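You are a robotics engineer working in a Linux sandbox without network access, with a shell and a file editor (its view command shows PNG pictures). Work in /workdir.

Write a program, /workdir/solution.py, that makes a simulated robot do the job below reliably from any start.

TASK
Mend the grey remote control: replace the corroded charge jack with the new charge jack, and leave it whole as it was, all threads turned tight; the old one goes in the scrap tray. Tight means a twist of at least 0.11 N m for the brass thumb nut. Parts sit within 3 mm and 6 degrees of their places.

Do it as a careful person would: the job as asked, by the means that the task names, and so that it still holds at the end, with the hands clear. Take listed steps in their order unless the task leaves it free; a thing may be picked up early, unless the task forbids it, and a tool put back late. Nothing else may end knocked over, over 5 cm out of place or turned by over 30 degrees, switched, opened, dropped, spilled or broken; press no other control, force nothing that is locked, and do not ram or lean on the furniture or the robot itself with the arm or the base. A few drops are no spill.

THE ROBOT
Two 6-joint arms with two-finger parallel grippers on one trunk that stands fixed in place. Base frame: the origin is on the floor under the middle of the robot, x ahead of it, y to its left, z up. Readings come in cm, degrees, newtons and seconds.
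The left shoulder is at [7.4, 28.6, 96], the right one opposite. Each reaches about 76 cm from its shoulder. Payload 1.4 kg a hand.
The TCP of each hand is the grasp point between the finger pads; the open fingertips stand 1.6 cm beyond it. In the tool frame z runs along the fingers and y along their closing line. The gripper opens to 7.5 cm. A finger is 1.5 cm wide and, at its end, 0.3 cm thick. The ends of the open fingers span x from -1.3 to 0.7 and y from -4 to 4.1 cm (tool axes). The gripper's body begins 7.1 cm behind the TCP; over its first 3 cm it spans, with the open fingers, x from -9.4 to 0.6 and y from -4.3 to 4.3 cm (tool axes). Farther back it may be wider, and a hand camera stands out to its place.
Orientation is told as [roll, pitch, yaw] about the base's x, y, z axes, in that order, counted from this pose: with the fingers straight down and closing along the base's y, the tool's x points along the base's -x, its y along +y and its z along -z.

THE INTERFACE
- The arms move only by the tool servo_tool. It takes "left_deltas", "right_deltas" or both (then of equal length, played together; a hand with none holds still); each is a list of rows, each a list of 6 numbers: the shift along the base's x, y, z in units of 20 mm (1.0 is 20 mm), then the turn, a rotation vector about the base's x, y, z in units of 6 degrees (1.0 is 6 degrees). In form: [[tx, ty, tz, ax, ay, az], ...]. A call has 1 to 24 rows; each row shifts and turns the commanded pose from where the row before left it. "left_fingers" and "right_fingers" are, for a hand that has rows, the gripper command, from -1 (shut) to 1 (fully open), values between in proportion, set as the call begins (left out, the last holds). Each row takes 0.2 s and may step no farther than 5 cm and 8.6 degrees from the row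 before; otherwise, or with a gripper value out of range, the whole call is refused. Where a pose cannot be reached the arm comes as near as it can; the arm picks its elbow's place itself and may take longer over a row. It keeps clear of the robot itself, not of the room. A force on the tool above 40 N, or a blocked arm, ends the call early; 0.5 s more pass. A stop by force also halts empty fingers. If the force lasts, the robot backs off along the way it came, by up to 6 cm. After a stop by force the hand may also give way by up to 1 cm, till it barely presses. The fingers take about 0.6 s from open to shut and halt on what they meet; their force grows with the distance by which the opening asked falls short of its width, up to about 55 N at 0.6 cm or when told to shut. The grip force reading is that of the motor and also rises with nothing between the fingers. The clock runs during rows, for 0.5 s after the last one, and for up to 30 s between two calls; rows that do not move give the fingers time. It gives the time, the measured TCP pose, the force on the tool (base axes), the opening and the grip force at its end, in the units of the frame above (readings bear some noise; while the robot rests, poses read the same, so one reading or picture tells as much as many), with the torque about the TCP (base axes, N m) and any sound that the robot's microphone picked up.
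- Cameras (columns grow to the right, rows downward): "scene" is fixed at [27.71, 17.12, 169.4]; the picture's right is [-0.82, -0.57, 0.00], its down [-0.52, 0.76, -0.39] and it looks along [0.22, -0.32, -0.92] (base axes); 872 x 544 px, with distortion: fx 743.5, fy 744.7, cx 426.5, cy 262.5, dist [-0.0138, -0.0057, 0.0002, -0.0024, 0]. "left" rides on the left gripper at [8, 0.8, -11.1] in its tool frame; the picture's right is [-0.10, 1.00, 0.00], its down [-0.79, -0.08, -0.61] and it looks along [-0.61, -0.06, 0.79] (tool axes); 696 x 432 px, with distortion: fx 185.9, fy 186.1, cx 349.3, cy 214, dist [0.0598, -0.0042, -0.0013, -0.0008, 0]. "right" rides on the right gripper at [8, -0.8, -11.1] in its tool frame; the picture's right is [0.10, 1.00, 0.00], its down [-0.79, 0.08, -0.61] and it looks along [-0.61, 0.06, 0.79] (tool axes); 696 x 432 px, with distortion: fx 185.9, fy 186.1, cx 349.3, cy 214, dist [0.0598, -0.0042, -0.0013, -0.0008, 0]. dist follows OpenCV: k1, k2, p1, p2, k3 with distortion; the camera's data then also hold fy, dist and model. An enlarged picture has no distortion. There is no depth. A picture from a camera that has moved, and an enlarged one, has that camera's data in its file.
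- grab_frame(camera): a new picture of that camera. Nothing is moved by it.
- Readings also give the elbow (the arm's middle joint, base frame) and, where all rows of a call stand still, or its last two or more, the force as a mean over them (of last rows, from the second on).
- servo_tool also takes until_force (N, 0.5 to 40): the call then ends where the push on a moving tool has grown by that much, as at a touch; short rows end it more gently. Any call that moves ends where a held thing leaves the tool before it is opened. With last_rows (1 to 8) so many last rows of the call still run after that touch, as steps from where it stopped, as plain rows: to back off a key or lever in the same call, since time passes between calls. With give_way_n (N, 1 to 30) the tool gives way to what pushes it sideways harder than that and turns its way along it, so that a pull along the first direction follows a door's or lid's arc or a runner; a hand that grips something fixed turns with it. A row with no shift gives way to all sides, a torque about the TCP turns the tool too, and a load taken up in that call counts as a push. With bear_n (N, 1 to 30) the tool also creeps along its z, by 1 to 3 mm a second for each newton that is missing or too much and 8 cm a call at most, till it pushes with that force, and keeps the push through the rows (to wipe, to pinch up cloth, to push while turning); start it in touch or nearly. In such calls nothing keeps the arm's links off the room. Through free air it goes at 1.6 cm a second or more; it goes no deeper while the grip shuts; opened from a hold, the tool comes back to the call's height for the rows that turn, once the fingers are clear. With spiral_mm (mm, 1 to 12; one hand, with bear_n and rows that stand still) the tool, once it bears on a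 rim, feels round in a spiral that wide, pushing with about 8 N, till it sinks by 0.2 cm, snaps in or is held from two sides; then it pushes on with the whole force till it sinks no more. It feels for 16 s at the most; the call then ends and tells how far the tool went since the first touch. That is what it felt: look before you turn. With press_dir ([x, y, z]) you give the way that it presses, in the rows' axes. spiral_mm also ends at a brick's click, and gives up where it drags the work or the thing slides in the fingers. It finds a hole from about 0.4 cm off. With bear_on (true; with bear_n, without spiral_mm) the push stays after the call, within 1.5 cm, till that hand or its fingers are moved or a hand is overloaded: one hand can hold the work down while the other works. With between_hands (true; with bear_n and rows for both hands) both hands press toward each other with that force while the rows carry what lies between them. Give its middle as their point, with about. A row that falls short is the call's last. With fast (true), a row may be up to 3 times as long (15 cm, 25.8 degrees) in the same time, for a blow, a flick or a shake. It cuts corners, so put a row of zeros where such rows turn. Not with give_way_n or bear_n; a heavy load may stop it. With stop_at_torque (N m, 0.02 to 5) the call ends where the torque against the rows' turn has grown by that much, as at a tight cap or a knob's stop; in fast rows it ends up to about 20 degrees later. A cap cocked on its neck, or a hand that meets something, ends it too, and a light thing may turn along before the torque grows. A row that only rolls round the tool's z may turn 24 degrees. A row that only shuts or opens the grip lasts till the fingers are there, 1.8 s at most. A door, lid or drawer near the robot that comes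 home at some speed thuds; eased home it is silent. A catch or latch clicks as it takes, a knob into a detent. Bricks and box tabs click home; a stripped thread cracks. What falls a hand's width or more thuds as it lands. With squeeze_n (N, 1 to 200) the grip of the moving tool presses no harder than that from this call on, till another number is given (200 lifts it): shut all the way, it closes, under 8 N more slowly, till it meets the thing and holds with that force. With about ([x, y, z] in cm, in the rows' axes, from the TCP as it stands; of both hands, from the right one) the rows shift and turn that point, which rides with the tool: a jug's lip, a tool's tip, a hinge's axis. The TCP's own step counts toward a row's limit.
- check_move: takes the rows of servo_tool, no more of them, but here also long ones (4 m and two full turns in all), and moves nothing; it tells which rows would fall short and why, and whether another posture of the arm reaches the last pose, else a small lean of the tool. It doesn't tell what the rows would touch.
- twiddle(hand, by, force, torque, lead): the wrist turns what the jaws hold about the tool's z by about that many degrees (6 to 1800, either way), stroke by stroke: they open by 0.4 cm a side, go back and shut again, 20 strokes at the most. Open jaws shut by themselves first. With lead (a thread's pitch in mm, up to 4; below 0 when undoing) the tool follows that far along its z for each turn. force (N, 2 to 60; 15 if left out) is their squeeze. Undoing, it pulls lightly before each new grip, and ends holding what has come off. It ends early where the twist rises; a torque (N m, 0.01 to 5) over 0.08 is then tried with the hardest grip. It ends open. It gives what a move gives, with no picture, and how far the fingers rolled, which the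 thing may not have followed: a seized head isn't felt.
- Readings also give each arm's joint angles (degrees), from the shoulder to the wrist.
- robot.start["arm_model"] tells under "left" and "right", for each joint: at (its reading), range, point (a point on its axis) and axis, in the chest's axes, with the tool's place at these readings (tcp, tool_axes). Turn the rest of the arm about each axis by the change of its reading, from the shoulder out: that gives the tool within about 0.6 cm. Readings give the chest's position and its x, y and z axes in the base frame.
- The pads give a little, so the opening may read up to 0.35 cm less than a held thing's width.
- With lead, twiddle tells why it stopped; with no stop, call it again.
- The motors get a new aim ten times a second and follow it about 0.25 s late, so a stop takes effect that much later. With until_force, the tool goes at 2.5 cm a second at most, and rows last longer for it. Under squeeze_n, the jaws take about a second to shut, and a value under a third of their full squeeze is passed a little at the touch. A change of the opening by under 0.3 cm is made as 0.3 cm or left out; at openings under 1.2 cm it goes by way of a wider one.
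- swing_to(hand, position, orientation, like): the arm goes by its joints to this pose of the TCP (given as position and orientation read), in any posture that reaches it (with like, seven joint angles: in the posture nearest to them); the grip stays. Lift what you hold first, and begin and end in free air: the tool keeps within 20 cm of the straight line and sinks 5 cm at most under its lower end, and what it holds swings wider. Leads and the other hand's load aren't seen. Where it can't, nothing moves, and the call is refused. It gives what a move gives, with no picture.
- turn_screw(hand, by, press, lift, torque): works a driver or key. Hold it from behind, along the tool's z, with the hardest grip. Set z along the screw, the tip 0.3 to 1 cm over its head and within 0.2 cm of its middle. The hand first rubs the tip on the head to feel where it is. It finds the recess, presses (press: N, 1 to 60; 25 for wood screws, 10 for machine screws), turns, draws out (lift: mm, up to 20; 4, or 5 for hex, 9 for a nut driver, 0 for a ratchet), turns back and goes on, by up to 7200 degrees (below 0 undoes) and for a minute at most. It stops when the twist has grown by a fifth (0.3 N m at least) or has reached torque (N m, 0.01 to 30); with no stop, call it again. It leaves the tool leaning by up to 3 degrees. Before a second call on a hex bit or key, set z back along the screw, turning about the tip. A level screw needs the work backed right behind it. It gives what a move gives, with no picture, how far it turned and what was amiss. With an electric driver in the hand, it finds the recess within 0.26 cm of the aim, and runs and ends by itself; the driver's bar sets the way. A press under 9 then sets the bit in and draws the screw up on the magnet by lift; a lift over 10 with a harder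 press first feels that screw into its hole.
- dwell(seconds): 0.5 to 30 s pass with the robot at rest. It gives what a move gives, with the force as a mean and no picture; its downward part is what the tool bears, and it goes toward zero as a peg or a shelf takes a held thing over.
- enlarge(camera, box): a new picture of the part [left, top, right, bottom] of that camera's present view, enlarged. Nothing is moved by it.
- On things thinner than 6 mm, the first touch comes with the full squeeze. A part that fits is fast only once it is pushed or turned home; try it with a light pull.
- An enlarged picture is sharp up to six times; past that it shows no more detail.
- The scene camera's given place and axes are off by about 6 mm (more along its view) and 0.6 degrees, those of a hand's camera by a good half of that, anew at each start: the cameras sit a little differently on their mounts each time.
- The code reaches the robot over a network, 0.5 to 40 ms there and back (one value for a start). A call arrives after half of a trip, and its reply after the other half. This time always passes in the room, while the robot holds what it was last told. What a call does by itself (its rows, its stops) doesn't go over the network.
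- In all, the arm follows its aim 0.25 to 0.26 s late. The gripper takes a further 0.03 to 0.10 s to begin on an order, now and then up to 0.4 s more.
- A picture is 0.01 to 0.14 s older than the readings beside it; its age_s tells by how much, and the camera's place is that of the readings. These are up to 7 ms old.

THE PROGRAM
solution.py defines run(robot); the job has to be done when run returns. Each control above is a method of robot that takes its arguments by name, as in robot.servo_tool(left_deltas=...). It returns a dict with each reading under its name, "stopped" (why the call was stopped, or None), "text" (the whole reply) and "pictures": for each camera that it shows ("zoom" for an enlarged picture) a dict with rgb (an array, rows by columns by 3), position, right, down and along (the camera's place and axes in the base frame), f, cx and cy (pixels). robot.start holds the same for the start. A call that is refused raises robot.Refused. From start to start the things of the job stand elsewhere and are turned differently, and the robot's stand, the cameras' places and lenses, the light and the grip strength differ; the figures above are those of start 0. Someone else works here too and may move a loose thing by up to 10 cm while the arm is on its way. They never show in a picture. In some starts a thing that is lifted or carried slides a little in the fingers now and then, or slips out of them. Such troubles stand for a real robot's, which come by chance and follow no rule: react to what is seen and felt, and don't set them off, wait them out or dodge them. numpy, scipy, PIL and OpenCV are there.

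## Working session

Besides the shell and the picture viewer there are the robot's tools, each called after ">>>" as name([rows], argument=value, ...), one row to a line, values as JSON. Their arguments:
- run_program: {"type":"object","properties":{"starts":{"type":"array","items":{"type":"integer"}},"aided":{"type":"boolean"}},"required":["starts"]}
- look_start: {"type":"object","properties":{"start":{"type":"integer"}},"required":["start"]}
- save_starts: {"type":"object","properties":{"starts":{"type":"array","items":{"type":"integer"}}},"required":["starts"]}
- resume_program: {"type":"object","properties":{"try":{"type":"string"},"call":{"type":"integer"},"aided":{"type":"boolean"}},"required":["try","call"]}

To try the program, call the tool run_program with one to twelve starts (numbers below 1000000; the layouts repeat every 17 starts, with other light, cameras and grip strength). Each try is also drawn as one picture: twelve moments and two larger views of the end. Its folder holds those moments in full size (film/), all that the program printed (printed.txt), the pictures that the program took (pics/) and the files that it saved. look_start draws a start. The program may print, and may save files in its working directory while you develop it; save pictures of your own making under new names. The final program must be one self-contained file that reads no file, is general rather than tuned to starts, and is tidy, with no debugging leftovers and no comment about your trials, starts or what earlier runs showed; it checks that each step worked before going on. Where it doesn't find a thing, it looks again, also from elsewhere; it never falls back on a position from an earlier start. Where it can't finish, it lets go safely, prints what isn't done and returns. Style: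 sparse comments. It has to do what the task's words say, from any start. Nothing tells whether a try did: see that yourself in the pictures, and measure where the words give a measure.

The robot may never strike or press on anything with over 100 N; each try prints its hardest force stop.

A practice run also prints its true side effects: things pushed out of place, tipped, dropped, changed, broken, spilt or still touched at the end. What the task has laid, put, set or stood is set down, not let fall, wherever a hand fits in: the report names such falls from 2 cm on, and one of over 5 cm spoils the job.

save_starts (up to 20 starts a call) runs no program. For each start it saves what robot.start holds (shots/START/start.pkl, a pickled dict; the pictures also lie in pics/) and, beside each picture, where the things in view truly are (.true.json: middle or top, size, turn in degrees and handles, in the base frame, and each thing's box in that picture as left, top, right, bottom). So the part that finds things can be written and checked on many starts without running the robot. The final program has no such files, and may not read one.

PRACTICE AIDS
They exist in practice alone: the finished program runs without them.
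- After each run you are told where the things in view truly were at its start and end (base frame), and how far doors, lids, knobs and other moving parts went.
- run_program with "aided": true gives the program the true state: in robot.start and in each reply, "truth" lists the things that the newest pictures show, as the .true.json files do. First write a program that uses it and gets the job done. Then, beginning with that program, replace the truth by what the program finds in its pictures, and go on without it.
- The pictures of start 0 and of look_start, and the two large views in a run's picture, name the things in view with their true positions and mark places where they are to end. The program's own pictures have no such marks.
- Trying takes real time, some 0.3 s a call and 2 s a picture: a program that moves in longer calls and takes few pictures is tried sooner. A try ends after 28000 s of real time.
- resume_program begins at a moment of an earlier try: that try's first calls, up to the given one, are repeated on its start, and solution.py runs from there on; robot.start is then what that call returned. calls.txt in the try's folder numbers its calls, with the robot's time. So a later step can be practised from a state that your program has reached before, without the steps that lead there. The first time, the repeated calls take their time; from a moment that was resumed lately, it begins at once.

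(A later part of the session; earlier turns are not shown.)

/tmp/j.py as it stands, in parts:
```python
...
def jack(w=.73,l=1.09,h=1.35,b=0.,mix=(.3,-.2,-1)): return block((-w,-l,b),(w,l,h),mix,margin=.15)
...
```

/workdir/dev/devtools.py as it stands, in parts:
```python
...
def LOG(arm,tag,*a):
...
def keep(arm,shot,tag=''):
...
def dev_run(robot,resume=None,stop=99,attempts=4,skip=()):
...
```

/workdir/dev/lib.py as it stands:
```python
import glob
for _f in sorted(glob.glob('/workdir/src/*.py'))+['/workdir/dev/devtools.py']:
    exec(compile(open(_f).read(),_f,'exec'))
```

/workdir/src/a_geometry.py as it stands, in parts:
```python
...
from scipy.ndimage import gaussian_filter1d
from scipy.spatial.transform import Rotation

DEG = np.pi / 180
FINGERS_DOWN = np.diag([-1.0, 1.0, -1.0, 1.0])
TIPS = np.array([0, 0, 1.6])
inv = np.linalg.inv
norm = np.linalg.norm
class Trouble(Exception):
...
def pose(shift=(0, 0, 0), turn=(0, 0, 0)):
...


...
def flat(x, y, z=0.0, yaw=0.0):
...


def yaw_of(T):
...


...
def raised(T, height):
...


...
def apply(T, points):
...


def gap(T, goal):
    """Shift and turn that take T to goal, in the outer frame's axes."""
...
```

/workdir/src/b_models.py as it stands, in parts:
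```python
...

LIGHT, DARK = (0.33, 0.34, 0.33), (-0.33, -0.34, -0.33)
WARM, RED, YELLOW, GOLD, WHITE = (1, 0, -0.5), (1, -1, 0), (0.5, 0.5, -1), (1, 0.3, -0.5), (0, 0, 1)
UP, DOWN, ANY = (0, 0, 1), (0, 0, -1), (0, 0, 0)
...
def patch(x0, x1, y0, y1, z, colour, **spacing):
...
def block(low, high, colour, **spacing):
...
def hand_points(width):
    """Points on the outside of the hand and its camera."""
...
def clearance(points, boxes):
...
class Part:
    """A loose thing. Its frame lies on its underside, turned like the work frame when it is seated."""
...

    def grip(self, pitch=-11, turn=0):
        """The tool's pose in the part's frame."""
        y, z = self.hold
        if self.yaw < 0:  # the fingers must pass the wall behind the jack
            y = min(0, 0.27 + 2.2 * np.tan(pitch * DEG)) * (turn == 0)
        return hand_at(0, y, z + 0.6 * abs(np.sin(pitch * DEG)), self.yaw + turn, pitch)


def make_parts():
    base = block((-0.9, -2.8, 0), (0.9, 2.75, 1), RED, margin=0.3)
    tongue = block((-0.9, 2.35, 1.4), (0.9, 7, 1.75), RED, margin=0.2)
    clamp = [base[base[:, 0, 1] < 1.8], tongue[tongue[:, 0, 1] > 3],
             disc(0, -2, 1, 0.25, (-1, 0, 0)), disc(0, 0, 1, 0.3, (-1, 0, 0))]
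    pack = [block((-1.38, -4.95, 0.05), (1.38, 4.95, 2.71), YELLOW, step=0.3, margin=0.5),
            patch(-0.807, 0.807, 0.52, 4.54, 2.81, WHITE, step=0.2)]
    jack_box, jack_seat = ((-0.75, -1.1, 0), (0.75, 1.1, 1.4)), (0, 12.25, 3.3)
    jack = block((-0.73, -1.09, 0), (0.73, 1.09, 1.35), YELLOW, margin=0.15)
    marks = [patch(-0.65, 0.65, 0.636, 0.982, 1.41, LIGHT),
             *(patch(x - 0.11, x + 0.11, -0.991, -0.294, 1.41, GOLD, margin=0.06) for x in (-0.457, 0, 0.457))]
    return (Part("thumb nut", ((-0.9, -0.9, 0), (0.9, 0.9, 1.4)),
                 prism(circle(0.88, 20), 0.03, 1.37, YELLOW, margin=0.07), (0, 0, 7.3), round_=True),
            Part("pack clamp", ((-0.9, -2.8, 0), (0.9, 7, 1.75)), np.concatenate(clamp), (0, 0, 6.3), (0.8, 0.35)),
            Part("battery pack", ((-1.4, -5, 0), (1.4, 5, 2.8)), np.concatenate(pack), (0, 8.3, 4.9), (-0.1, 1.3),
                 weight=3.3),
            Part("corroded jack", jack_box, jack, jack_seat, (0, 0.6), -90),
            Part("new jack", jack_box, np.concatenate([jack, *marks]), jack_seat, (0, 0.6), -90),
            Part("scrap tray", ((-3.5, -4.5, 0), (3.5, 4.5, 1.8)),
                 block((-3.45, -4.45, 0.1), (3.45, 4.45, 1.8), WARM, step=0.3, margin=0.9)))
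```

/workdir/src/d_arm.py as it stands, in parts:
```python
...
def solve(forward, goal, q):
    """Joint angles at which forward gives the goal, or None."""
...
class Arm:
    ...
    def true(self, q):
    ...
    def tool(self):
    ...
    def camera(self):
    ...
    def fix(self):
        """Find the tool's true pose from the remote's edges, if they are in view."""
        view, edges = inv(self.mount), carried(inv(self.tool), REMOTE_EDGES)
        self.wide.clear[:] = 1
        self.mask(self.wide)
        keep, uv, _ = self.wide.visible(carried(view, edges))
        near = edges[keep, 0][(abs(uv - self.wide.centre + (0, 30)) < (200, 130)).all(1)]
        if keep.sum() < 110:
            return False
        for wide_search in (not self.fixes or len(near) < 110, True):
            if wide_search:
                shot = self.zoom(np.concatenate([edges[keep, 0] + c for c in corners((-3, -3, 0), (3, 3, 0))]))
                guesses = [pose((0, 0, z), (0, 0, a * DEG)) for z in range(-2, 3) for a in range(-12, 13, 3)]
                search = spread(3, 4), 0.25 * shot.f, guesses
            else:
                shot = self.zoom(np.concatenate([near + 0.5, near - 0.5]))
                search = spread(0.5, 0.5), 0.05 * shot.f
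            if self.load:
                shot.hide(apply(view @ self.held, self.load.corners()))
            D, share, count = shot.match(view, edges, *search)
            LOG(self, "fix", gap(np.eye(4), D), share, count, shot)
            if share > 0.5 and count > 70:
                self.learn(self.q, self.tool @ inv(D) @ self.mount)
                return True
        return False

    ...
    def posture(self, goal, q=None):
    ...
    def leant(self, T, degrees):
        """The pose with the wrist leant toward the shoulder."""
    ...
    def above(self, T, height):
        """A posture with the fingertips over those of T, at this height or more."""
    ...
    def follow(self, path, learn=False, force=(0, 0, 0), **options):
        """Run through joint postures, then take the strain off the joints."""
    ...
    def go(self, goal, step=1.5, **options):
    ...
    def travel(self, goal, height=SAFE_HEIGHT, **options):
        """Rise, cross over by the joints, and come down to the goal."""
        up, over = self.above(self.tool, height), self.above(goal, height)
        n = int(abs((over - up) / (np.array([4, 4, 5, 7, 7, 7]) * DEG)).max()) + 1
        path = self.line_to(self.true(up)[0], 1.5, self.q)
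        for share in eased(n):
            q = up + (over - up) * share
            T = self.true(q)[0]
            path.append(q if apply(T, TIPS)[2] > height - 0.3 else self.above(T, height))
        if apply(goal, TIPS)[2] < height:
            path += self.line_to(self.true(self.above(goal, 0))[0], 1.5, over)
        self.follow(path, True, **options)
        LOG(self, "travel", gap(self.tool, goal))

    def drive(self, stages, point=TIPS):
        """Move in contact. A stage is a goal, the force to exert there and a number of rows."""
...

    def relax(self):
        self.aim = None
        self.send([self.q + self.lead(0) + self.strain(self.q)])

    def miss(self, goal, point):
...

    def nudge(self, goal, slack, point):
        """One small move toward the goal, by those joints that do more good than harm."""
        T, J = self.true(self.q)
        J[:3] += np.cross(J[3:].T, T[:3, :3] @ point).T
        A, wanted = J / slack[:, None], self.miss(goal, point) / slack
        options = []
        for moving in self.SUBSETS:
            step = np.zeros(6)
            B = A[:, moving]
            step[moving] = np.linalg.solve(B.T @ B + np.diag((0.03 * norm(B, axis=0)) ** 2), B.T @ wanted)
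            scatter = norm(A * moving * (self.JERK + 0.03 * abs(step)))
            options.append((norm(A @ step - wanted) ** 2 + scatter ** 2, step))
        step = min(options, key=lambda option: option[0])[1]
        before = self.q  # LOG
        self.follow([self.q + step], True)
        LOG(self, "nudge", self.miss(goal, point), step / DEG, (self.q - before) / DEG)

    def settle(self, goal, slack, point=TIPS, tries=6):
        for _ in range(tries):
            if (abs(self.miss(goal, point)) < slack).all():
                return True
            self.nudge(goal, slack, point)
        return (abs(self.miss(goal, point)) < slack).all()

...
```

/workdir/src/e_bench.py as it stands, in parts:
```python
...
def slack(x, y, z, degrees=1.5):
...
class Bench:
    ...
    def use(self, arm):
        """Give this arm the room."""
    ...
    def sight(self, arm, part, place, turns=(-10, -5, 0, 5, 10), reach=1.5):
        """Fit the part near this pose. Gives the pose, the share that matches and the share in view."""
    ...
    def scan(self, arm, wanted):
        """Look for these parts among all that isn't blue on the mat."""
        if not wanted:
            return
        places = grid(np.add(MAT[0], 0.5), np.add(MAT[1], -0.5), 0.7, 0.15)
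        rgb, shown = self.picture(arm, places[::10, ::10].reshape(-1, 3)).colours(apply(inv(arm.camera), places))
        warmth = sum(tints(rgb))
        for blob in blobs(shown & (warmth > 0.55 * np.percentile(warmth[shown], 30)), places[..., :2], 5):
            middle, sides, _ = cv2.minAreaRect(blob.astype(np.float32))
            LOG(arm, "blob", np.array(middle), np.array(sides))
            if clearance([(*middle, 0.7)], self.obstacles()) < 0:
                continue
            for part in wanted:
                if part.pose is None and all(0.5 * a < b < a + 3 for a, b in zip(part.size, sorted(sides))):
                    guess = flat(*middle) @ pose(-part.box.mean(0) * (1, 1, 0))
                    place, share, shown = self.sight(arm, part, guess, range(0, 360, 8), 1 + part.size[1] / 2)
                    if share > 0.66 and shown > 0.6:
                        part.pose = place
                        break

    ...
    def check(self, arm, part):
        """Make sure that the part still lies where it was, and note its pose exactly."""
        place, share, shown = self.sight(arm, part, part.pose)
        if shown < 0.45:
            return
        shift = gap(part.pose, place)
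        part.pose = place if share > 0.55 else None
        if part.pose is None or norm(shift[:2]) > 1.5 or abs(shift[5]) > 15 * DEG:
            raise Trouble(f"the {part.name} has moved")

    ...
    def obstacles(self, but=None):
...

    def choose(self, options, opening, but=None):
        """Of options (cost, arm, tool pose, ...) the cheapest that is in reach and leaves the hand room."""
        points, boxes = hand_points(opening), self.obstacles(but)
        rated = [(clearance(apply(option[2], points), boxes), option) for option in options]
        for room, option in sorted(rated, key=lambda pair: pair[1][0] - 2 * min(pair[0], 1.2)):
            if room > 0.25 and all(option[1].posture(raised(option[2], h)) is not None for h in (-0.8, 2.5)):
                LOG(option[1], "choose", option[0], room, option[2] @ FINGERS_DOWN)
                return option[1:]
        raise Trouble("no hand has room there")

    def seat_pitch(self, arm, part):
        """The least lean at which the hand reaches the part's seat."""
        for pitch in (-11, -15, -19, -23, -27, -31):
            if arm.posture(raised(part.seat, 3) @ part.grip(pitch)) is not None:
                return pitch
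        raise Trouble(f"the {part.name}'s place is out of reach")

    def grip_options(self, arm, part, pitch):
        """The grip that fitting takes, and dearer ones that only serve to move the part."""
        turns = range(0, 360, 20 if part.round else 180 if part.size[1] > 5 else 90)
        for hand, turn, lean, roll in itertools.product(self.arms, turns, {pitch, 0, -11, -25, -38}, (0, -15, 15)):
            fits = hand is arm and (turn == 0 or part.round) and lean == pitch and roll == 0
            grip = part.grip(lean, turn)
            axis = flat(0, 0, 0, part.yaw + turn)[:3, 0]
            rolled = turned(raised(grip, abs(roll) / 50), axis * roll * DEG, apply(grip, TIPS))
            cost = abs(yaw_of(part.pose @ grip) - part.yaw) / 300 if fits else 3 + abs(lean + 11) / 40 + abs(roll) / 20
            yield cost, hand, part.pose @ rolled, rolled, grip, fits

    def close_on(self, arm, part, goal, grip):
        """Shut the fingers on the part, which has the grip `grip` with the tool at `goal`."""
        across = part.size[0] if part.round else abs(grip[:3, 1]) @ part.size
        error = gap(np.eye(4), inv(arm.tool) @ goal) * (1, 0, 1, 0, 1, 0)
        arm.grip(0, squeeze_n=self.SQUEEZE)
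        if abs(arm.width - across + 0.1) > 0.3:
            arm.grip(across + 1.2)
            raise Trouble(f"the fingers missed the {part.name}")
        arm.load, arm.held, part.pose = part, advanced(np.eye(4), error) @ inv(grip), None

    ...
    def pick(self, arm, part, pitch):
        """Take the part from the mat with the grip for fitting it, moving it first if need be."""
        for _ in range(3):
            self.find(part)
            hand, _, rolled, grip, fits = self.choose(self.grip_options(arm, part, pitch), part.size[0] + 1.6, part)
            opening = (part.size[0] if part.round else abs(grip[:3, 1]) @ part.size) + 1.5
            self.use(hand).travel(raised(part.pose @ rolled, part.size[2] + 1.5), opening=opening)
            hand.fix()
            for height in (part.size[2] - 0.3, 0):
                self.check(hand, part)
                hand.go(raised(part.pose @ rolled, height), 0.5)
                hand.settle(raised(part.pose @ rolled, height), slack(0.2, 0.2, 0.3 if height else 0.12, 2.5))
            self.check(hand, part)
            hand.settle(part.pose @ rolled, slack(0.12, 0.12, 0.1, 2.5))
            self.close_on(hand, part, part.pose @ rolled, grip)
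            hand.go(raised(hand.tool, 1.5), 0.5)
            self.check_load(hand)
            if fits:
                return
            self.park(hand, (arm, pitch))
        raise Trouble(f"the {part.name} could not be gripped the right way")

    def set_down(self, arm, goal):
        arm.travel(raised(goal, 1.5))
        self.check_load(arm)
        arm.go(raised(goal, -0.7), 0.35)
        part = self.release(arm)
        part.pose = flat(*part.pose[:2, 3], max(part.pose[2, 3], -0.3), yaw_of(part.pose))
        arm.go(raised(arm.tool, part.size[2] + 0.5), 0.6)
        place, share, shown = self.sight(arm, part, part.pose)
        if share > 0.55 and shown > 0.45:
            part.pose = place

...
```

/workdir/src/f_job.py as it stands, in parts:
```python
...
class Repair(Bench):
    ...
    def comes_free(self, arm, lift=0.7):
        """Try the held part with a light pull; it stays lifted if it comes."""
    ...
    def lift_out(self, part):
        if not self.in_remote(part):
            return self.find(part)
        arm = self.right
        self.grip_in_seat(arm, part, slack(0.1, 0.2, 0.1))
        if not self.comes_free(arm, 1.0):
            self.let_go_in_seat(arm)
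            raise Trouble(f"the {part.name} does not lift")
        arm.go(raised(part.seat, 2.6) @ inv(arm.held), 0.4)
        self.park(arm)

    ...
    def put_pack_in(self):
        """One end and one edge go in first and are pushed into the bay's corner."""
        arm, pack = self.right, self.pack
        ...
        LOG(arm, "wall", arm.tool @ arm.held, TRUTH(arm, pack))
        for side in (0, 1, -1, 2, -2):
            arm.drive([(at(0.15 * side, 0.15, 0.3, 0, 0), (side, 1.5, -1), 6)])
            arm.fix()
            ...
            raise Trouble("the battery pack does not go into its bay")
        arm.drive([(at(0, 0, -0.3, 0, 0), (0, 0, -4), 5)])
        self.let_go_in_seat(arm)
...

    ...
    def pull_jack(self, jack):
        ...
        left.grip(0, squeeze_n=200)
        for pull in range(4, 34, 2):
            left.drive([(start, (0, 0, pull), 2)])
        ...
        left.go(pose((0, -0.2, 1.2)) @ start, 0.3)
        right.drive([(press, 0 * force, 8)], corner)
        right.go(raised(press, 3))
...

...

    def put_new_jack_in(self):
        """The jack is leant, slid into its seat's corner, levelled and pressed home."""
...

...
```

View /tmp/k.png

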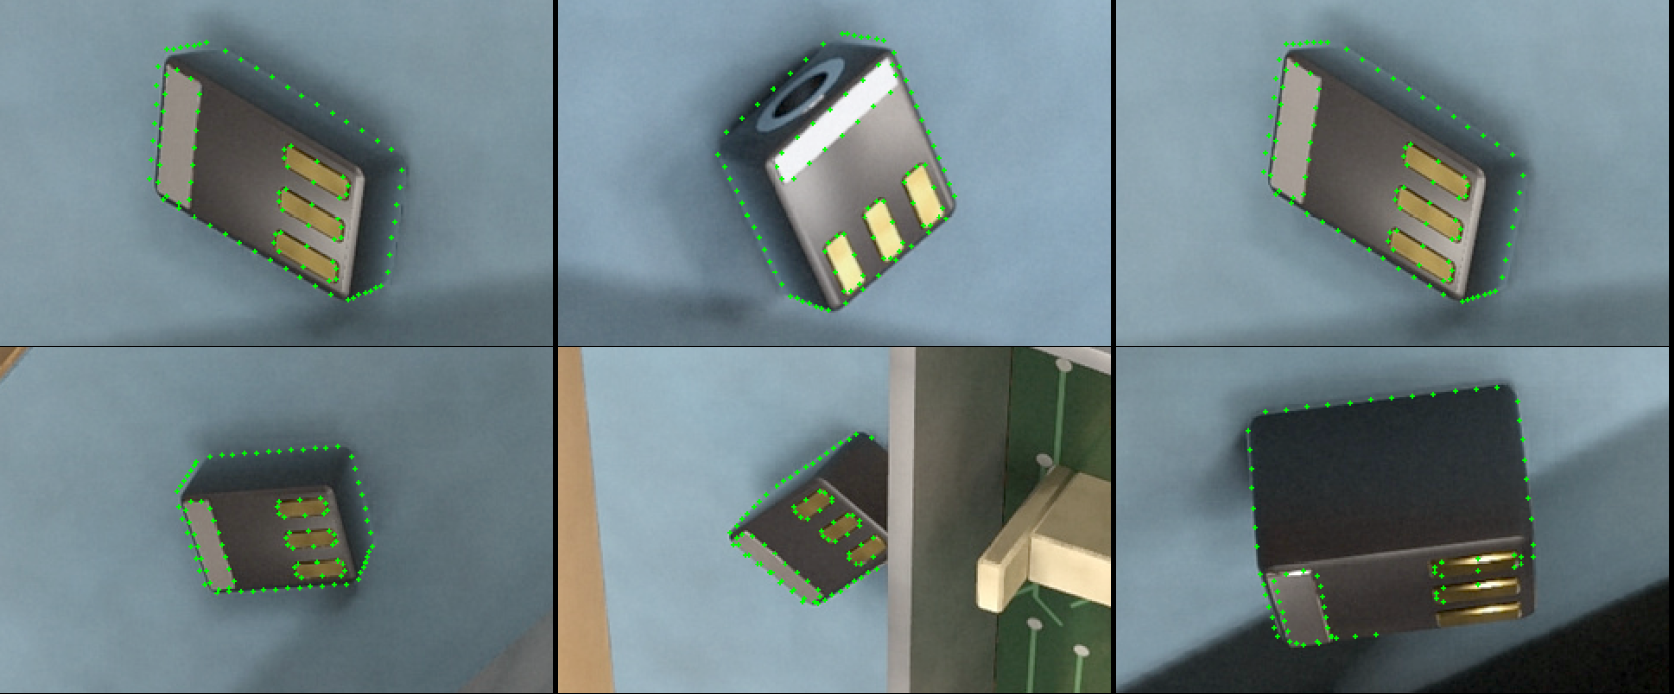

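```bash
cd /workdir && cat > dev/ed.py <<'E'
def sub(path,*pairs):
    p='/workdir/src/'+path if '/' not in path else path; s=open(p).read()
    for a,b in zip(pairs[::2],pairs[1::2]):
        if isinstance(a,tuple):
            i=s.index(a[0]); j=s.index(a[1],i+1) if a[1] else len(s); s=s[:i]+b+s[j:]
        else:
            assert s.count(a)==1,(s.count(a),a); s=s.replace(a,b)
    open(p,'w').write(s)
E
python - <<'E'
import sys; sys.path.insert(0,'/workdir/dev')
from ed import sub
sub('a_geometry.py',"from scipy.spatial.transform import Rotation\n","from scipy.spatial.transform import Rotation\nfrom scipy.special import log_ndtr\n")
sub('b_models.py',
("    jack = block(","    return (Part("),'''    jack = lambda colour, step: block((-0.72, -1.075, 0), (0.72, 1.075, 1.33), colour, step=step, margin=0.2)
    marks = [patch(-0.645, 0.645, 0.63, 0.972, 1.4, LIGHT),
             *(patch(x - 0.1, x + 0.1, -0.975, -0.315, 1.4, GOLD, margin=0.06) for x in (-0.45, 0, 0.45))]
''',
'jack_box, jack, jack_seat','jack_box, jack(GREEN, 0.1), jack_seat',
'np.concatenate([jack, *marks])','np.concatenate([jack(DARK, 0.25), *marks])',
"LIGHT, DARK = (0.33, 0.34, 0.33), (-0.33, -0.34, -0.33)","LIGHT, DARK, GREEN = (0.33, 0.34, 0.33), (-0.33, -0.34, -0.33), (-1, 2.2, -1.5)")
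sub('d_arm.py',
"        if keep.sum() < 110:\n","        if keep.sum() < 110 or self.camera[2, 3] < 12:\n",
('    def nudge','    def settle'),'''    def nudge(self, goal, slack, point):
        """One small move, by those joints that give the best chance of ending within the slack."""
        A, wanted = self.jacobian(point) / slack[:, None], self.miss(goal, point) / slack
        options = []
        for moving in self.SUBSETS:
            step = np.zeros(6)
            B = A[:, moving]
            step[moving] = np.linalg.solve(B.T @ B + np.diag((0.03 * norm(B, axis=0)) ** 2), B.T @ wanted)
            step[abs(step) < self.JERK / 2] = 0
            scatter = np.hypot(norm(A * (step != 0) * (self.JERK + 0.03 * abs(step)), axis=1), 0.2)
            left = abs(A @ step - wanted)
            options.append(((log_ndtr((1 - left) / scatter) + log_ndtr((1 + left) / scatter)).sum(), step))
        step = max(options, key=lambda option: option[0])[1]
        before = self.q  # LOG
        self.follow([self.q + step], True)
        LOG(self, "nudge", self.miss(goal, point), step / DEG, (self.q - before) / DEG)

''',
'''    def relax(self):''','''    def jacobian(self, point):
        T, J = self.true(self.q)
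        J[:3] += np.cross(J[3:].T, T[:3, :3] @ point).T
        return J

    def straight_pull(self):
        """A pull of 1 N upward, aimed so that the hand springs nearly straight up when it comes free."""
        J = self.jacobian(TIPS)[:3]
        force = np.linalg.solve(J / self.STIFFNESS @ J.T, UP)
        return force / force[2] * (0.7, 0.7, 1)

    def relax(self):''')
sub('e_bench.py',
"share > 0.66 and shown > 0.6","share > 0.62 and shown > 0.6",
('    def choose','    def seat_pitch'),'''    def choose(self, options, but):
        """Of options (cost, opening, arm, tool pose, ...) the cheapest that is in reach and has room."""
        points, boxes = {width: hand_points(width) for width in {o[1] for o in options}}, self.obstacles(but)
        rated = [(clearance(apply(o[3], points[o[1]]), boxes), o) for o in options]
        for room, option in sorted(rated, key=lambda pair: pair[1][0] + 2.5 / np.clip(pair[0], 0.1, 1.2)):
            if room > 0.1 and all(option[2].posture(raised(option[3], h)) is not None for h in (-1, 3)):
                LOG(option[2], "choose", option[0], room, option[3] @ FINGERS_DOWN)
                return option[1:]
        raise Trouble("no hand has room there")

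''',
"            yield cost, hand, part.pose @ rolled, rolled, grip, fits","            yield cost, part.across(grip) + 1.4, hand, part.pose @ rolled, rolled, grip, fits",
"        across = part.size[0] if part.round else abs(grip[:3, 1]) @ part.size\n","        across = part.across(grip)\n",
("            hand, _, rolled, grip, fits","            for height in (part.size[2] - 0.3"),'''            opening, hand, _, rolled, grip, fits = self.choose([*self.grip_options(arm, part, pitch)], part)
            self.use(hand).travel(raised(part.pose @ rolled, part.size[2] + 1.5), opening=opening)
            hand.fix()
''',
"        arm.go(raised(goal, -0.7), 0.35)\n",'''        for depth in (0.7, 1.3, 1.9):
            arm.go(raised(goal, -depth), 0.35)
            if arm.tool[2, 3] > goal[2, 3] - depth + 0.35:
                break
''',
"        part.pose = flat(*part.pose[:2, 3], max(part.pose[2, 3], -0.3), yaw_of(part.pose))","        part.pose = flat(*part.pose[:3, 3], yaw_of(part.pose))",
'''        place, share, shown = self.sight(arm, part, part.pose)
        if share > 0.55 and shown > 0.45:
            part.pose = place
''','''        place, share, shown = self.sight(arm, part, part.pose)
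        if share > 0.55 and shown > 0.45:
            part.pose = place
''')
sub('b_models.py','''    def grip(self, pitch=-11''','''    def across(self, grip):
        return self.size[0] if self.round else round(abs(grip[:3, 1]) @ self.size, 2)

    def grip(self, pitch=-11''')
sub('f_job.py',
"        if not self.comes_free(arm, 1.0):","        if not any(self.comes_free(arm, lift) for lift in (1.0, 1.5, 2.0)):",
("        for pull in range(4, 34, 2)","        right.drive([(press, 0 * force"),'''        upward = left.straight_pull()
        for pull in range(4, 37, 2):
            left.drive([(start, pull * upward, 3)])
            if "pop" in left.heard or left.tool[2, 3] > start[2, 3] + 0.9:
                break
        left.go(pose((0, -0.2, max(1.2, left.tool[2, 3] - start[2, 3]))) @ start, 0.5)
''',
("        options = []\n        for yaw, lean","    def put_new_jack_in"),'''        options = []
        for yaw, lean in itertools.product(range(-60, 181, 20), (0, 8, 16, 24)):
            goal = arm.leant(flat(*tray.pose[:2, 3], 0.4 + lean / 50, yaw) @ inv(arm.held), lean)
            options.append((abs(yaw) / 200 + lean / 10, 2.6, arm, goal))
        goal, before = self.choose(options, tray)[2], tray.pose
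        self.use(arm).travel(raised(goal, 3))
        self.check(arm, tray)
        self.set_down(arm, pose((*(tray.pose - before)[:2, 3], 0)) @ goal)

''')
E
grep -n "travel(raised(goal, 1.5))" src/e_bench.py; cat > solution.py <<'E'
import sys; sys.path.insert(0,'/workdir/dev')
from lib import *
def run(robot):
    dev_run(robot,'028_start2/job278.pkl',attempts=2)
E
python - <<'E'
import sys; sys.path.insert(0,'/workdir/dev')
from ed import sub
sub('d_arm.py','''        up, over = self.above(self.tool, height), self.above(goal, height)
''','''        here, there = apply(self.tool, TIPS), apply(goal, TIPS)
        if norm((there - here)[:2]) < 1.2 and norm(gap(self.tool, goal)[3:]) < 10 * DEG:
            height = max(here[2], there[2])
        up, over = self.above(self.tool, height), self.above(goal, height)
''',"        if apply(goal, TIPS)[2] < height:\n","        if there[2] < height:\n")
E
```

```text
221:        arm.travel(raised(goal, 1.5))
```

>>> resume_program(try="028_start2", call=278, aided=true)

```text
start 2: the program ran to its end; ended at 647 s after 148 calls; force stops 0; side effects: mend pack is still touched; picture: runs/029_start2/film.png
truly, at the start (base frame, cm): yellow battery pack middle [36.9, 3.0, 81.5], turned -90.0 degrees; red pack clamp middle [36.9, -3.3, 82.4], turned -90.0 degrees; new charge jack middle [31.3, -0.1, 75.9], turned 54.0 degrees; brass thumb nut middle [36.9, -5.4, 83.2], turned -90.0 degrees; scrap tray top [47.0, 18.3, 75.6], turned -90.0 degrees; grey remote control middle [42.9, -1.2, 79.4], turned -90.0 degrees; scrap tray middle [47.0, 18.3, 76.1], turned -90.0 degrees; repair board middle [42.5, -3.2, 76.2], turned -90.0 degrees; orange t-shirt middle [60.8, -47.6, 77.7], its own corners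 (two of the hem, then the upper outer ends) [[62.8, -53.1, 74.3], [59.1, -47.7, 74.1], [62.5, -38.3, 74.1], [65.7, -45.5, 74.1]], the middle of its top edge [62.5, -43.7, 79.3], 17% lying open; blue lead middle [57.6, -64.5, 74.3]
truly, at the end (base frame, cm): yellow battery pack middle [36.8, 3.1, 82.2], turned -90.0 degrees; red pack clamp middle [37.4, -21.2, 76.1], turned -90.0 degrees; new charge jack middle [36.9, 7.0, 79.2], turned -89.0 degrees; brass thumb nut middle [31.6, -21.2, 75.9], turned -50.0 degrees; corroded charge jack middle [46.9, 17.7, 76.3], turned -90.0 degrees; scrap tray top [47.0, 18.4, 75.6], turned -90.0 degrees; grey remote control middle [42.9, -1.1, 79.4], turned -90.0 degrees; repair board middle [42.5, -3.1, 76.2], turned -90.0 degrees; scrap tray middle [47.0, 18.4, 76.1], turned -90.0 degrees; brown carton right bottom flap middle [50.2, 54.5, 74.4], turned to -0.0 degrees (shut 90.0, open 0.0); brown carton back bottom flap middle [49.8, 57.5, 75.1], turned to 0.0 degrees (shut 90.0, open 0.0); red tape gun middle [62.3, 35.9, 76.9], turned 2.0 degrees; brown carton right wall middle [58.0, 54.5, 74.4], turned to 2.0 degrees (shut 90.0, open 0.0); repair leaflet middle [75.2, -3.9, 87.3], turned -106.0 degrees; brown carton back wall middle [58.0, 57.5, 75.1], turned to 178.0 degrees (shut 90.0, open 0.0); brown carton right top flap middle [65.7, 54.5, 74.4], turned to -0.0 degrees (shut 90.0, open 0.0)
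truly, parts that move: brown carton right bottom flap turns from 90 (shut) to 0 (open) degrees: -0 at the start, -0 to -0 on the way, -0 at the end; brown carton back bottom flap turns from 90 (shut) to 0 (open) degrees: 0 at the start, 0 to 0 on the way, 0 at the end; brown carton right wall turns from 90 (shut) to 0 (open) degrees: 2 at the start, 2 to 2 on the way, 2 at the end; brown carton back wall turns from 90 (shut) to 0 (open) degrees: 178 at the start, 178 to 178 on the way, 178 at the end; brown carton right top flap turns from 90 (shut) to 0 (open) degrees: -0 at the start, -0 to -0 on the way, -0 at the end; brown carton back top flap turns from 90 (shut) to 0 (open) degrees: 0 at the start, 0 to 0 on the way, 0 at the end
5@279 6@340 [381 the battery pack does not go into its bay] [426 the battery pack does not go into its bay] GAVE UP real 253s
```

```bash
cd /workdir && L=runs/029_start2/log.txt; awk '$1<=400' $L | grep -v -E " (go|travel) " | awk '$3=="nudge"{print $1,$2,$3,$4,$5,$6;next} $3=="fix"&&$10>.7{next} {print}' | cut -c1-150; awk '$1>400' $L | grep -E " (wall|bay|load) "| cut -c1-150; python dev/show.py 029 "tag in('sight','load') and n<383 or n in (373,375,381)" 5 .48
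```

```text
283 l blob [8.42 -17.33] [17.55 23.25]
283 l blob [0.55 -16.35] [9.60 2.40]
283 l blob [-5.37 -15.90] [3.00 1.65]
283 l blob [19.90 -6.82] [2.85 0.30]
283 l blob [19.90 -4.43] [1.35 0.30]
283 l blob [19.90 -2.03] [2.85 0.30]
283 l blob [19.90 0.53] [1.65 0.30]
283 l blob [-5.54 5.12] [2.28 1.53]
284 l sight new jack [-5.55 5.23 -0.14 -0.20 0.37 143.65] 0.86 1.00 T(-5.60 5.17 0.00 y144 t0)
284 l blob [19.83 16.88] [18.75 0.45]
284 l blob [10.45 23.70] [9.30 8.10]
284 l choose 3.67 1.18 [-6.36 5.81 2.08 0.26 -38.37 -36.50]
287 l sight new jack [-5.70 5.23 -0.05 -0.54 0.33 145.83] 0.60 0.89 T(-5.60 5.17 0.00 y144 t0)
289 l sight new jack [-5.75 5.16 -0.05 -0.44 0.41 143.21] 0.76 0.59 T(-5.60 5.17 0.00 y144 t0)
291 l sight new jack [-5.83 5.14 -0.04 -0.39 0.43 142.73] 0.75 0.42 T(-5.60 5.17 0.00 y144 t0)
292 l grip 2.11 34.60
294 l load [-0.01 -0.03 0.04 0.00 -1.37 0.07] 0.81 50 [-5.36 4.64 1.77 -0.20 2.38 143.39] T(-5.20 4.77 1.80 y144 t1)
294 l park new jack [-2.00 22.00 0.00 0.00 0.00 60.00]
297 l load [-0.02 0.01 0.03 0.01 0.54 -0.06] 0.84 52 [-2.18 21.83 1.41 0.12 -0.32 60.31] T(-2.20 21.67 1.60 y61 t1)
300 l grip 3.22 0.10
302 l sight new jack [-2.15 21.91 -0.25 0.02 0.13 53.86] 0.83 1.00 T(-2.10 21.87 0.00 y55 t0)
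302 l choose 0.18 3.85 [-2.27 22.00 2.04 -0.13 -10.98 -36.11]
305 l sight new jack [-1.99 21.75 -0.16 -0.38 -0.26 54.61] 0.92 1.00 T(-2.10 21.87 0.00 y55 t0)
307 l sight new jack [-1.90 21.78 -0.22 -0.66 -0.19 54.33] 0.92 1.00 T(-2.10 21.87 0.00 y55 t0)
309 l sight new jack [-1.98 21.69 -0.21 -0.93 -0.17 53.98] 0.96 1.00 T(-2.10 21.87 0.00 y55 t0)
310 l grip 1.41 33.00
312 l load [-0.03 0.01 0.04 0.02 -0.89 0.08] 0.90 54 [-1.37 21.41 1.53 -2.71 -0.24 54.14] T(-1.50 21.57 1.80 y55 t1)
316 l load [0.02 0.00 -0.04 0.03 0.38 -0.01] 0.87 52 [0.42 11.76 7.15 0.41 -0.35 0.35] T(0.30 11.67 7.10 y1 t2)
318 l nudge [0.02 0.02 -0.06
321 l fix [-0.13 -0.03 0.05 -0.04 -0.03 0.04] 0.68 176
322 l nudge [0.04 -0.10 0.17
323 l nudge [0.07 -0.06 0.16
324 l nudge [0.05 -0.06 0.16
325 l fix [-0.02 -0.01 0.04 -0.04 -0.10 0.03] 0.70 179
325 l hover [0.26 12.10 4.18 0.17 -6.66 0.08] T(0.10 12.07 4.10 y1 t7)
326 l drive [-0.15 0.16 0.12 0.38 0.34 0.11] (0, 1, 0) [-0.60 0.20 2.00] 1.41 
327 l drive [-0.08 0.05 0.47 -0.33 0.05 -0.05] (-3, 1, 0) [4.40 -2.90 1.90] 1.41 
328 l drive [0.02 0.19 0.49 0.52 0.03 0.32] (-1, 0.5, -1) [-3.40 2.10 3.30] 1.41 
329 l fix [0.15 0.01 0.05 0.22 0.07 -0.17] 0.68 142
329 l in [0.01 12.31 3.57 0.45 -0.22 0.19] T(-0.10 12.17 3.40 y1 t2)
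330 l grip 1.41 58.10
332 l drive [0.05 -0.01 0.03 -0.10 -0.10 0.12] (0, 0, -6) [4.20 -2.30 3.70] 1.41 
333 l drive [-0.03 0.01 -0.03 -0.30 -0.01 -0.01] (0, 0, -9) [3.10 -2.90 5.20] 1.41 
334 l drive [-0.11 -0.07 -0.09 -0.20 -0.00 -0.10] (0, 0, -12) [2.70 -0.80 8.30] 1.41 
335 l drive [-0.12 0.00 -0.13 -0.30 -0.01 -0.11] (0, 0, -15) [3.30 -2.70 11.30] 1.41 
336 l drive [-0.10 0.01 -0.17 -0.39 -0.20 -0.07] (0, 0, -18) [3.10 -1.50 14.20] 1.41 snap
337 l drive [-0.00 -0.08 -0.02 -0.49 -0.40 -0.04] (0, 0, 0) [0.60 -0.40 -0.50] 1.41 
339 l grip 2.52 0.00
340 r choose 0.00 3.93 [8.11 -17.35 2.64 0.28 -10.80 89.95]
345 r sight battery pack [8.12 -16.97 -0.12 -0.01 0.29 0.06] 0.92 1.00 T(8.00 -16.93 -0.00 y-0 t0)
347 r sight battery pack [8.11 -16.89 -0.15 0.10 0.31 0.18] 0.93 1.00 T(8.00 -16.93 -0.00 y-0 t0)
349 r nudge [0.09 -0.05 0.13
350 r nudge [0.08 -0.03 0.13
351 r nudge [0.06 0.04 0.12
352 r nudge [0.03 0.08 0.07
353 r sight battery pack [8.11 -16.88 -0.18 0.23 0.18 0.24] 0.90 1.00 T(8.00 -16.93 -0.00 y-0 t0)
354 r grip 2.81 35.70
356 r load [0.00 -0.00 -0.01 -0.08 0.03 -0.27] 0.97 105 [8.32 -16.83 1.52 0.37 -0.22 0.25] T(8.10 -16.83 1.70 y-0 t0)
360 r load [0.00 -0.00 -0.01 -0.12 0.33 -0.06] 0.94 101 [-0.10 8.10 8.56 -0.64 0.03 -0.32] T(-0.10 8.07 8.60 y-0 t1)
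363 r nudge [0.18 0.19 0.23
364 r nudge [0.15 0.18 0.21
365 r nudge [0.13 0.19 0.22
367 r nudge [-0.01 0.02 0.17
368 r nudge [-0.02 -0.01 0.04
370 r drive [-0.22 0.07 0.41 -0.05 0.19 0.21] (0, 1.5, 0) [-3.90 -5.90 -2.60] 2.81 
371 r wall [-0.11 8.47 6.30 -4.13 -0.05 0.10] T(-0.10 8.47 6.40 y-0 t4)
372 r drive [0.02 -0.03 0.50 -0.27 -0.30 -0.04] (0, 1.5, -1) [4.30 3.60 -0.40] 2.81 
373 r bay [-0.13 8.47 5.68 -0.47 -0.25 0.21] T(-0.20 8.37 5.80 y-0 t1)
374 r drive [0.00 -0.03 0.30 -0.47 -0.35 -0.21] (1, 1.5, -1) [-6.50 -5.80 -1.90] 2.81 
375 r bay [0.05 8.47 5.60 -0.25 -0.33 0.02] T(0.00 8.37 5.70 y-0 t1)
376 r drive [-0.11 0.18 0.52 -0.05 -0.43 0.20] (-1, 1.5, -1) [4.70 2.20 -0.50] 2.81 
377 r bay [0.03 8.46 5.58 -0.15 -0.36 -0.16] T(0.00 8.37 5.70 y-0 t1)
378 r drive [-0.02 -0.13 0.28 -0.27 -0.46 -0.08] (2, 1.5, -1) [-5.50 -5.70 -1.60] 2.81 
379 r bay [0.05 8.47 5.58 -0.19 -0.38 0.13] T(0.00 8.37 5.60 y-0 t1)
380 r drive [-0.05 0.14 0.42 0.23 -0.49 -0.09] (-2, 1.5, -1) [6.60 3.10 -0.60] 2.81 
381 r bay [-0.04 8.46 5.50 0.13 -0.58 -0.25] T(-0.10 8.37 5.60 y-0 t1)
383 r park battery pack [8.00 -17.00 0.00 0.00 0.00 0.00]
386 r load [-0.01 0.01 0.01 -0.04 -0.32 0.09] 0.98 106 [8.20 -16.90 1.75 0.49 -0.53 -0.08] T(8.00 -16.73 2.10 y-0 t1)
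389 r grip 3.92 0.10
391 r sight battery pack [8.15 -16.84 -0.31 -0.35 0.24 0.01] 0.91 1.00 T(8.10 -16.73 -0.00 y-0 t0)
391 r choose 0.00 3.98 [8.16 -17.23 2.68 0.24 -10.65 89.97]
393 r sight battery pack [8.16 -16.92 -0.34 -0.33 0.29 -0.14] 0.91 1.00 T(8.10 -16.73 -0.00 y-0 t0)
395 r sight battery pack [8.16 -16.89 -0.35 -0.22 0.50 -0.09] 0.92 1.00 T(8.10 -16.73 -0.00 y-0 t0)
397 r nudge [-0.22 -0.11 -0.40
398 r nudge [0.02 -0.06 0.04
399 r sight battery pack [8.10 -16.75 -0.40 -0.21 0.37 0.20] 0.92 1.00 T(8.10 -16.73 -0.00 y-0 t0)
400 r grip 2.81 34.00
402 r load [0.01 0.00 -0.01 -0.11 -0.17 -0.44] 0.95 103 [8.35 -16.78 1.28 0.15 0.11 -0.06] T(8.20 -16.63 1.60 y-0 t0)
406 r load [0.01 -0.01 -0.02 -0.07 0.32 -0.08] 0.94 101 [0.03 8.73 9.09 0.49 -0.57 0.32] T(0.00 8.57 9.20 y1 t1)
416 r wall [-0.14 8.46 5.98 -3.88 0.34 0.17] T(-0.20 8.37 6.10 y-0 t4)
418 r bay [-0.17 8.47 5.66 -0.18 0.14 0.29] T(-0.20 8.37 5.70 y-0 t0)
420 r bay [0.21 8.47 5.69 0.21 -0.28 0.31] T(0.20 8.37 5.80 y-0 t0)
422 r bay [0.20 8.47 5.65 0.47 -0.46 0.06] T(0.20 8.37 5.70 y-0 t0)
424 r bay [0.24 8.48 5.65 0.04 -0.15 0.46] T(0.20 8.37 5.70 y1 t0)
426 r bay [-0.06 8.46 5.49 -0.32 -0.63 0.07] T(-0.10 8.37 5.60 y-0 t1)
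20 [284, 287, 289, 291, 294, 297, 302, 305, 307, 309, 312, 316, 345, 347, 353, 356, 360, 373, 375, 381]
```

View /tmp/k.png

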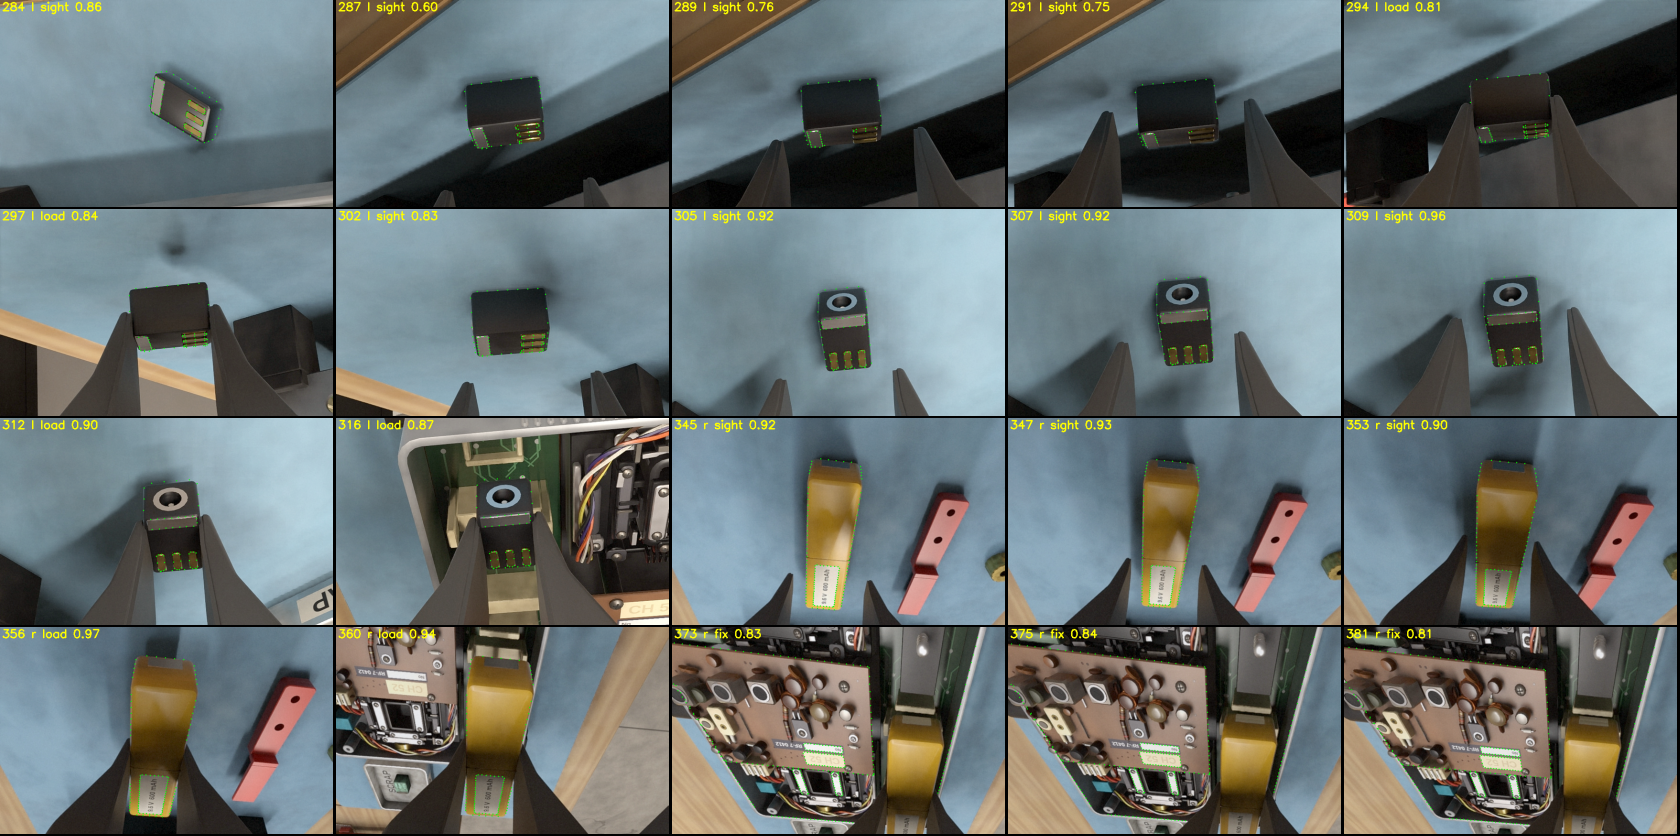

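```bash
cd /workdir && python - <<'E'
import sys; sys.path.insert(0,'/workdir/dev')
from ed import sub
sub('b_models.py','weight=3.3','weight=2.0')
sub('f_job.py',
"        for side in (0, 1, -1, 2, -2):\n            arm.drive([(at(0.15 * side, 0.15, 0.3, 0, 0), (side, 1.5, -1), 6)])",
"        for side in (0, 1, -1, 2, -2):\n            arm.drive([(at(0.15 * side, 0.1, 0.2, 0, 0), (1.2 * side, 0.7, -3), 8)])",
"arm.drive([(at(0, 0, -0.3, 0, 0), (0, 0, -4), 5)])","arm.drive([(at(0, 0, -0.3, 0, 0), (0, 0, -8), 6), (at(0, 0, -0.3, 0, 0), (0, 0, 0), 3)])")
sub('e_bench.py','            LOG(arm, "blob", np.array(middle), np.array(sides))\n','')
E
sed -i 's#028_start2/job278#029_start2/job340#' solution.py
```

```text
(no output)
```

>>> resume_program(try="029_start2", call=340, aided=true)

```text
start 2: the program ran to its end; ended at 867 s after 213 calls; force stops 0; side effects: none; picture: runs/030_start2/film.png
truly, at the start (base frame, cm): yellow battery pack middle [36.9, 3.0, 81.5], turned -90.0 degrees; red pack clamp middle [36.9, -3.3, 82.4], turned -90.0 degrees; new charge jack middle [31.3, -0.1, 75.9], turned 54.0 degrees; brass thumb nut middle [36.9, -5.4, 83.2], turned -90.0 degrees; scrap tray top [47.0, 18.3, 75.6], turned -90.0 degrees; grey remote control middle [42.9, -1.2, 79.4], turned -90.0 degrees; scrap tray middle [47.0, 18.3, 76.1], turned -90.0 degrees; repair board middle [42.5, -3.2, 76.2], turned -90.0 degrees; orange t-shirt middle [60.8, -47.6, 77.7], its own corners (two of the hem, then the upper outer ends) [[62.8, -53.1, 74.3], [59.1, -47.7, 74.1], [62.5, -38.3, 74.1], [65.7, -45.5, 74.1]], the middle of its top edge [62.5, -43.7, 79.3], 17% lying open; blue lead middle [57.6, -64.5, 74.3]
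truly, at the end (base frame, cm): yellow battery pack middle [36.8, 2.8, 81.5], turned -90.0 degrees; red pack clamp middle [36.8, -3.4, 82.4], turned -90.0 degrees; new charge jack middle [36.8, 6.8, 79.3], turned -90.0 degrees; brass thumb nut middle [36.8, -5.5, 83.2], turned -2.0 degrees; corroded charge jack middle [46.8, 17.7, 76.3], turned -90.0 degrees; scrap tray top [47.0, 18.3, 75.6], turned -90.0 degrees; grey remote control middle [42.8, -1.3, 79.4], turned -90.0 degrees; repair board middle [42.5, -3.2, 76.2], turned -90.0 degrees; scrap tray middle [47.0, 18.3, 76.1], turned -90.0 degrees; brown carton right bottom flap middle [50.2, 54.5, 74.4], turned to -0.0 degrees (shut 90.0, open 0.0); brown carton back bottom flap middle [49.8, 57.5, 75.1], turned to 0.0 degrees (shut 90.0, open 0.0); red tape gun middle [62.3, 35.9, 76.9], turned 2.0 degrees; brown carton right wall middle [58.0, 54.5, 74.4], turned to 2.0 degrees (shut 90.0, open 0.0); repair leaflet middle [75.2, -3.9, 87.3], turned -106.0 degrees; brown carton back wall middle [58.0, 57.5, 75.1], turned to 178.0 degrees (shut 90.0, open 0.0); brown carton right top flap middle [65.7, 54.5, 74.4], turned to -0.0 degrees (shut 90.0, open 0.0)
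truly, parts that move: brown carton right bottom flap turns from 90 (shut) to 0 (open) degrees: -0 at the start, -0 to -0 on the way, -0 at the end; brown carton right wall turns from 90 (shut) to 0 (open) degrees: 2 at the start, 2 to 2 on the way, 2 at the end; brown carton back bottom flap turns from 90 (shut) to 0 (open) degrees: 0 at the start, 0 to 0 on the way, 0 at the end; brown carton back wall turns from 90 (shut) to 0 (open) degrees: 178 at the start, 178 to 178 on the way, 178 at the end; brown carton right top flap turns from 90 (shut) to 0 (open) degrees: -0 at the start, -0 to -0 on the way, -0 at the end
6@341 7@376 8@407 [410 the thumb nut has moved] real 432s
```

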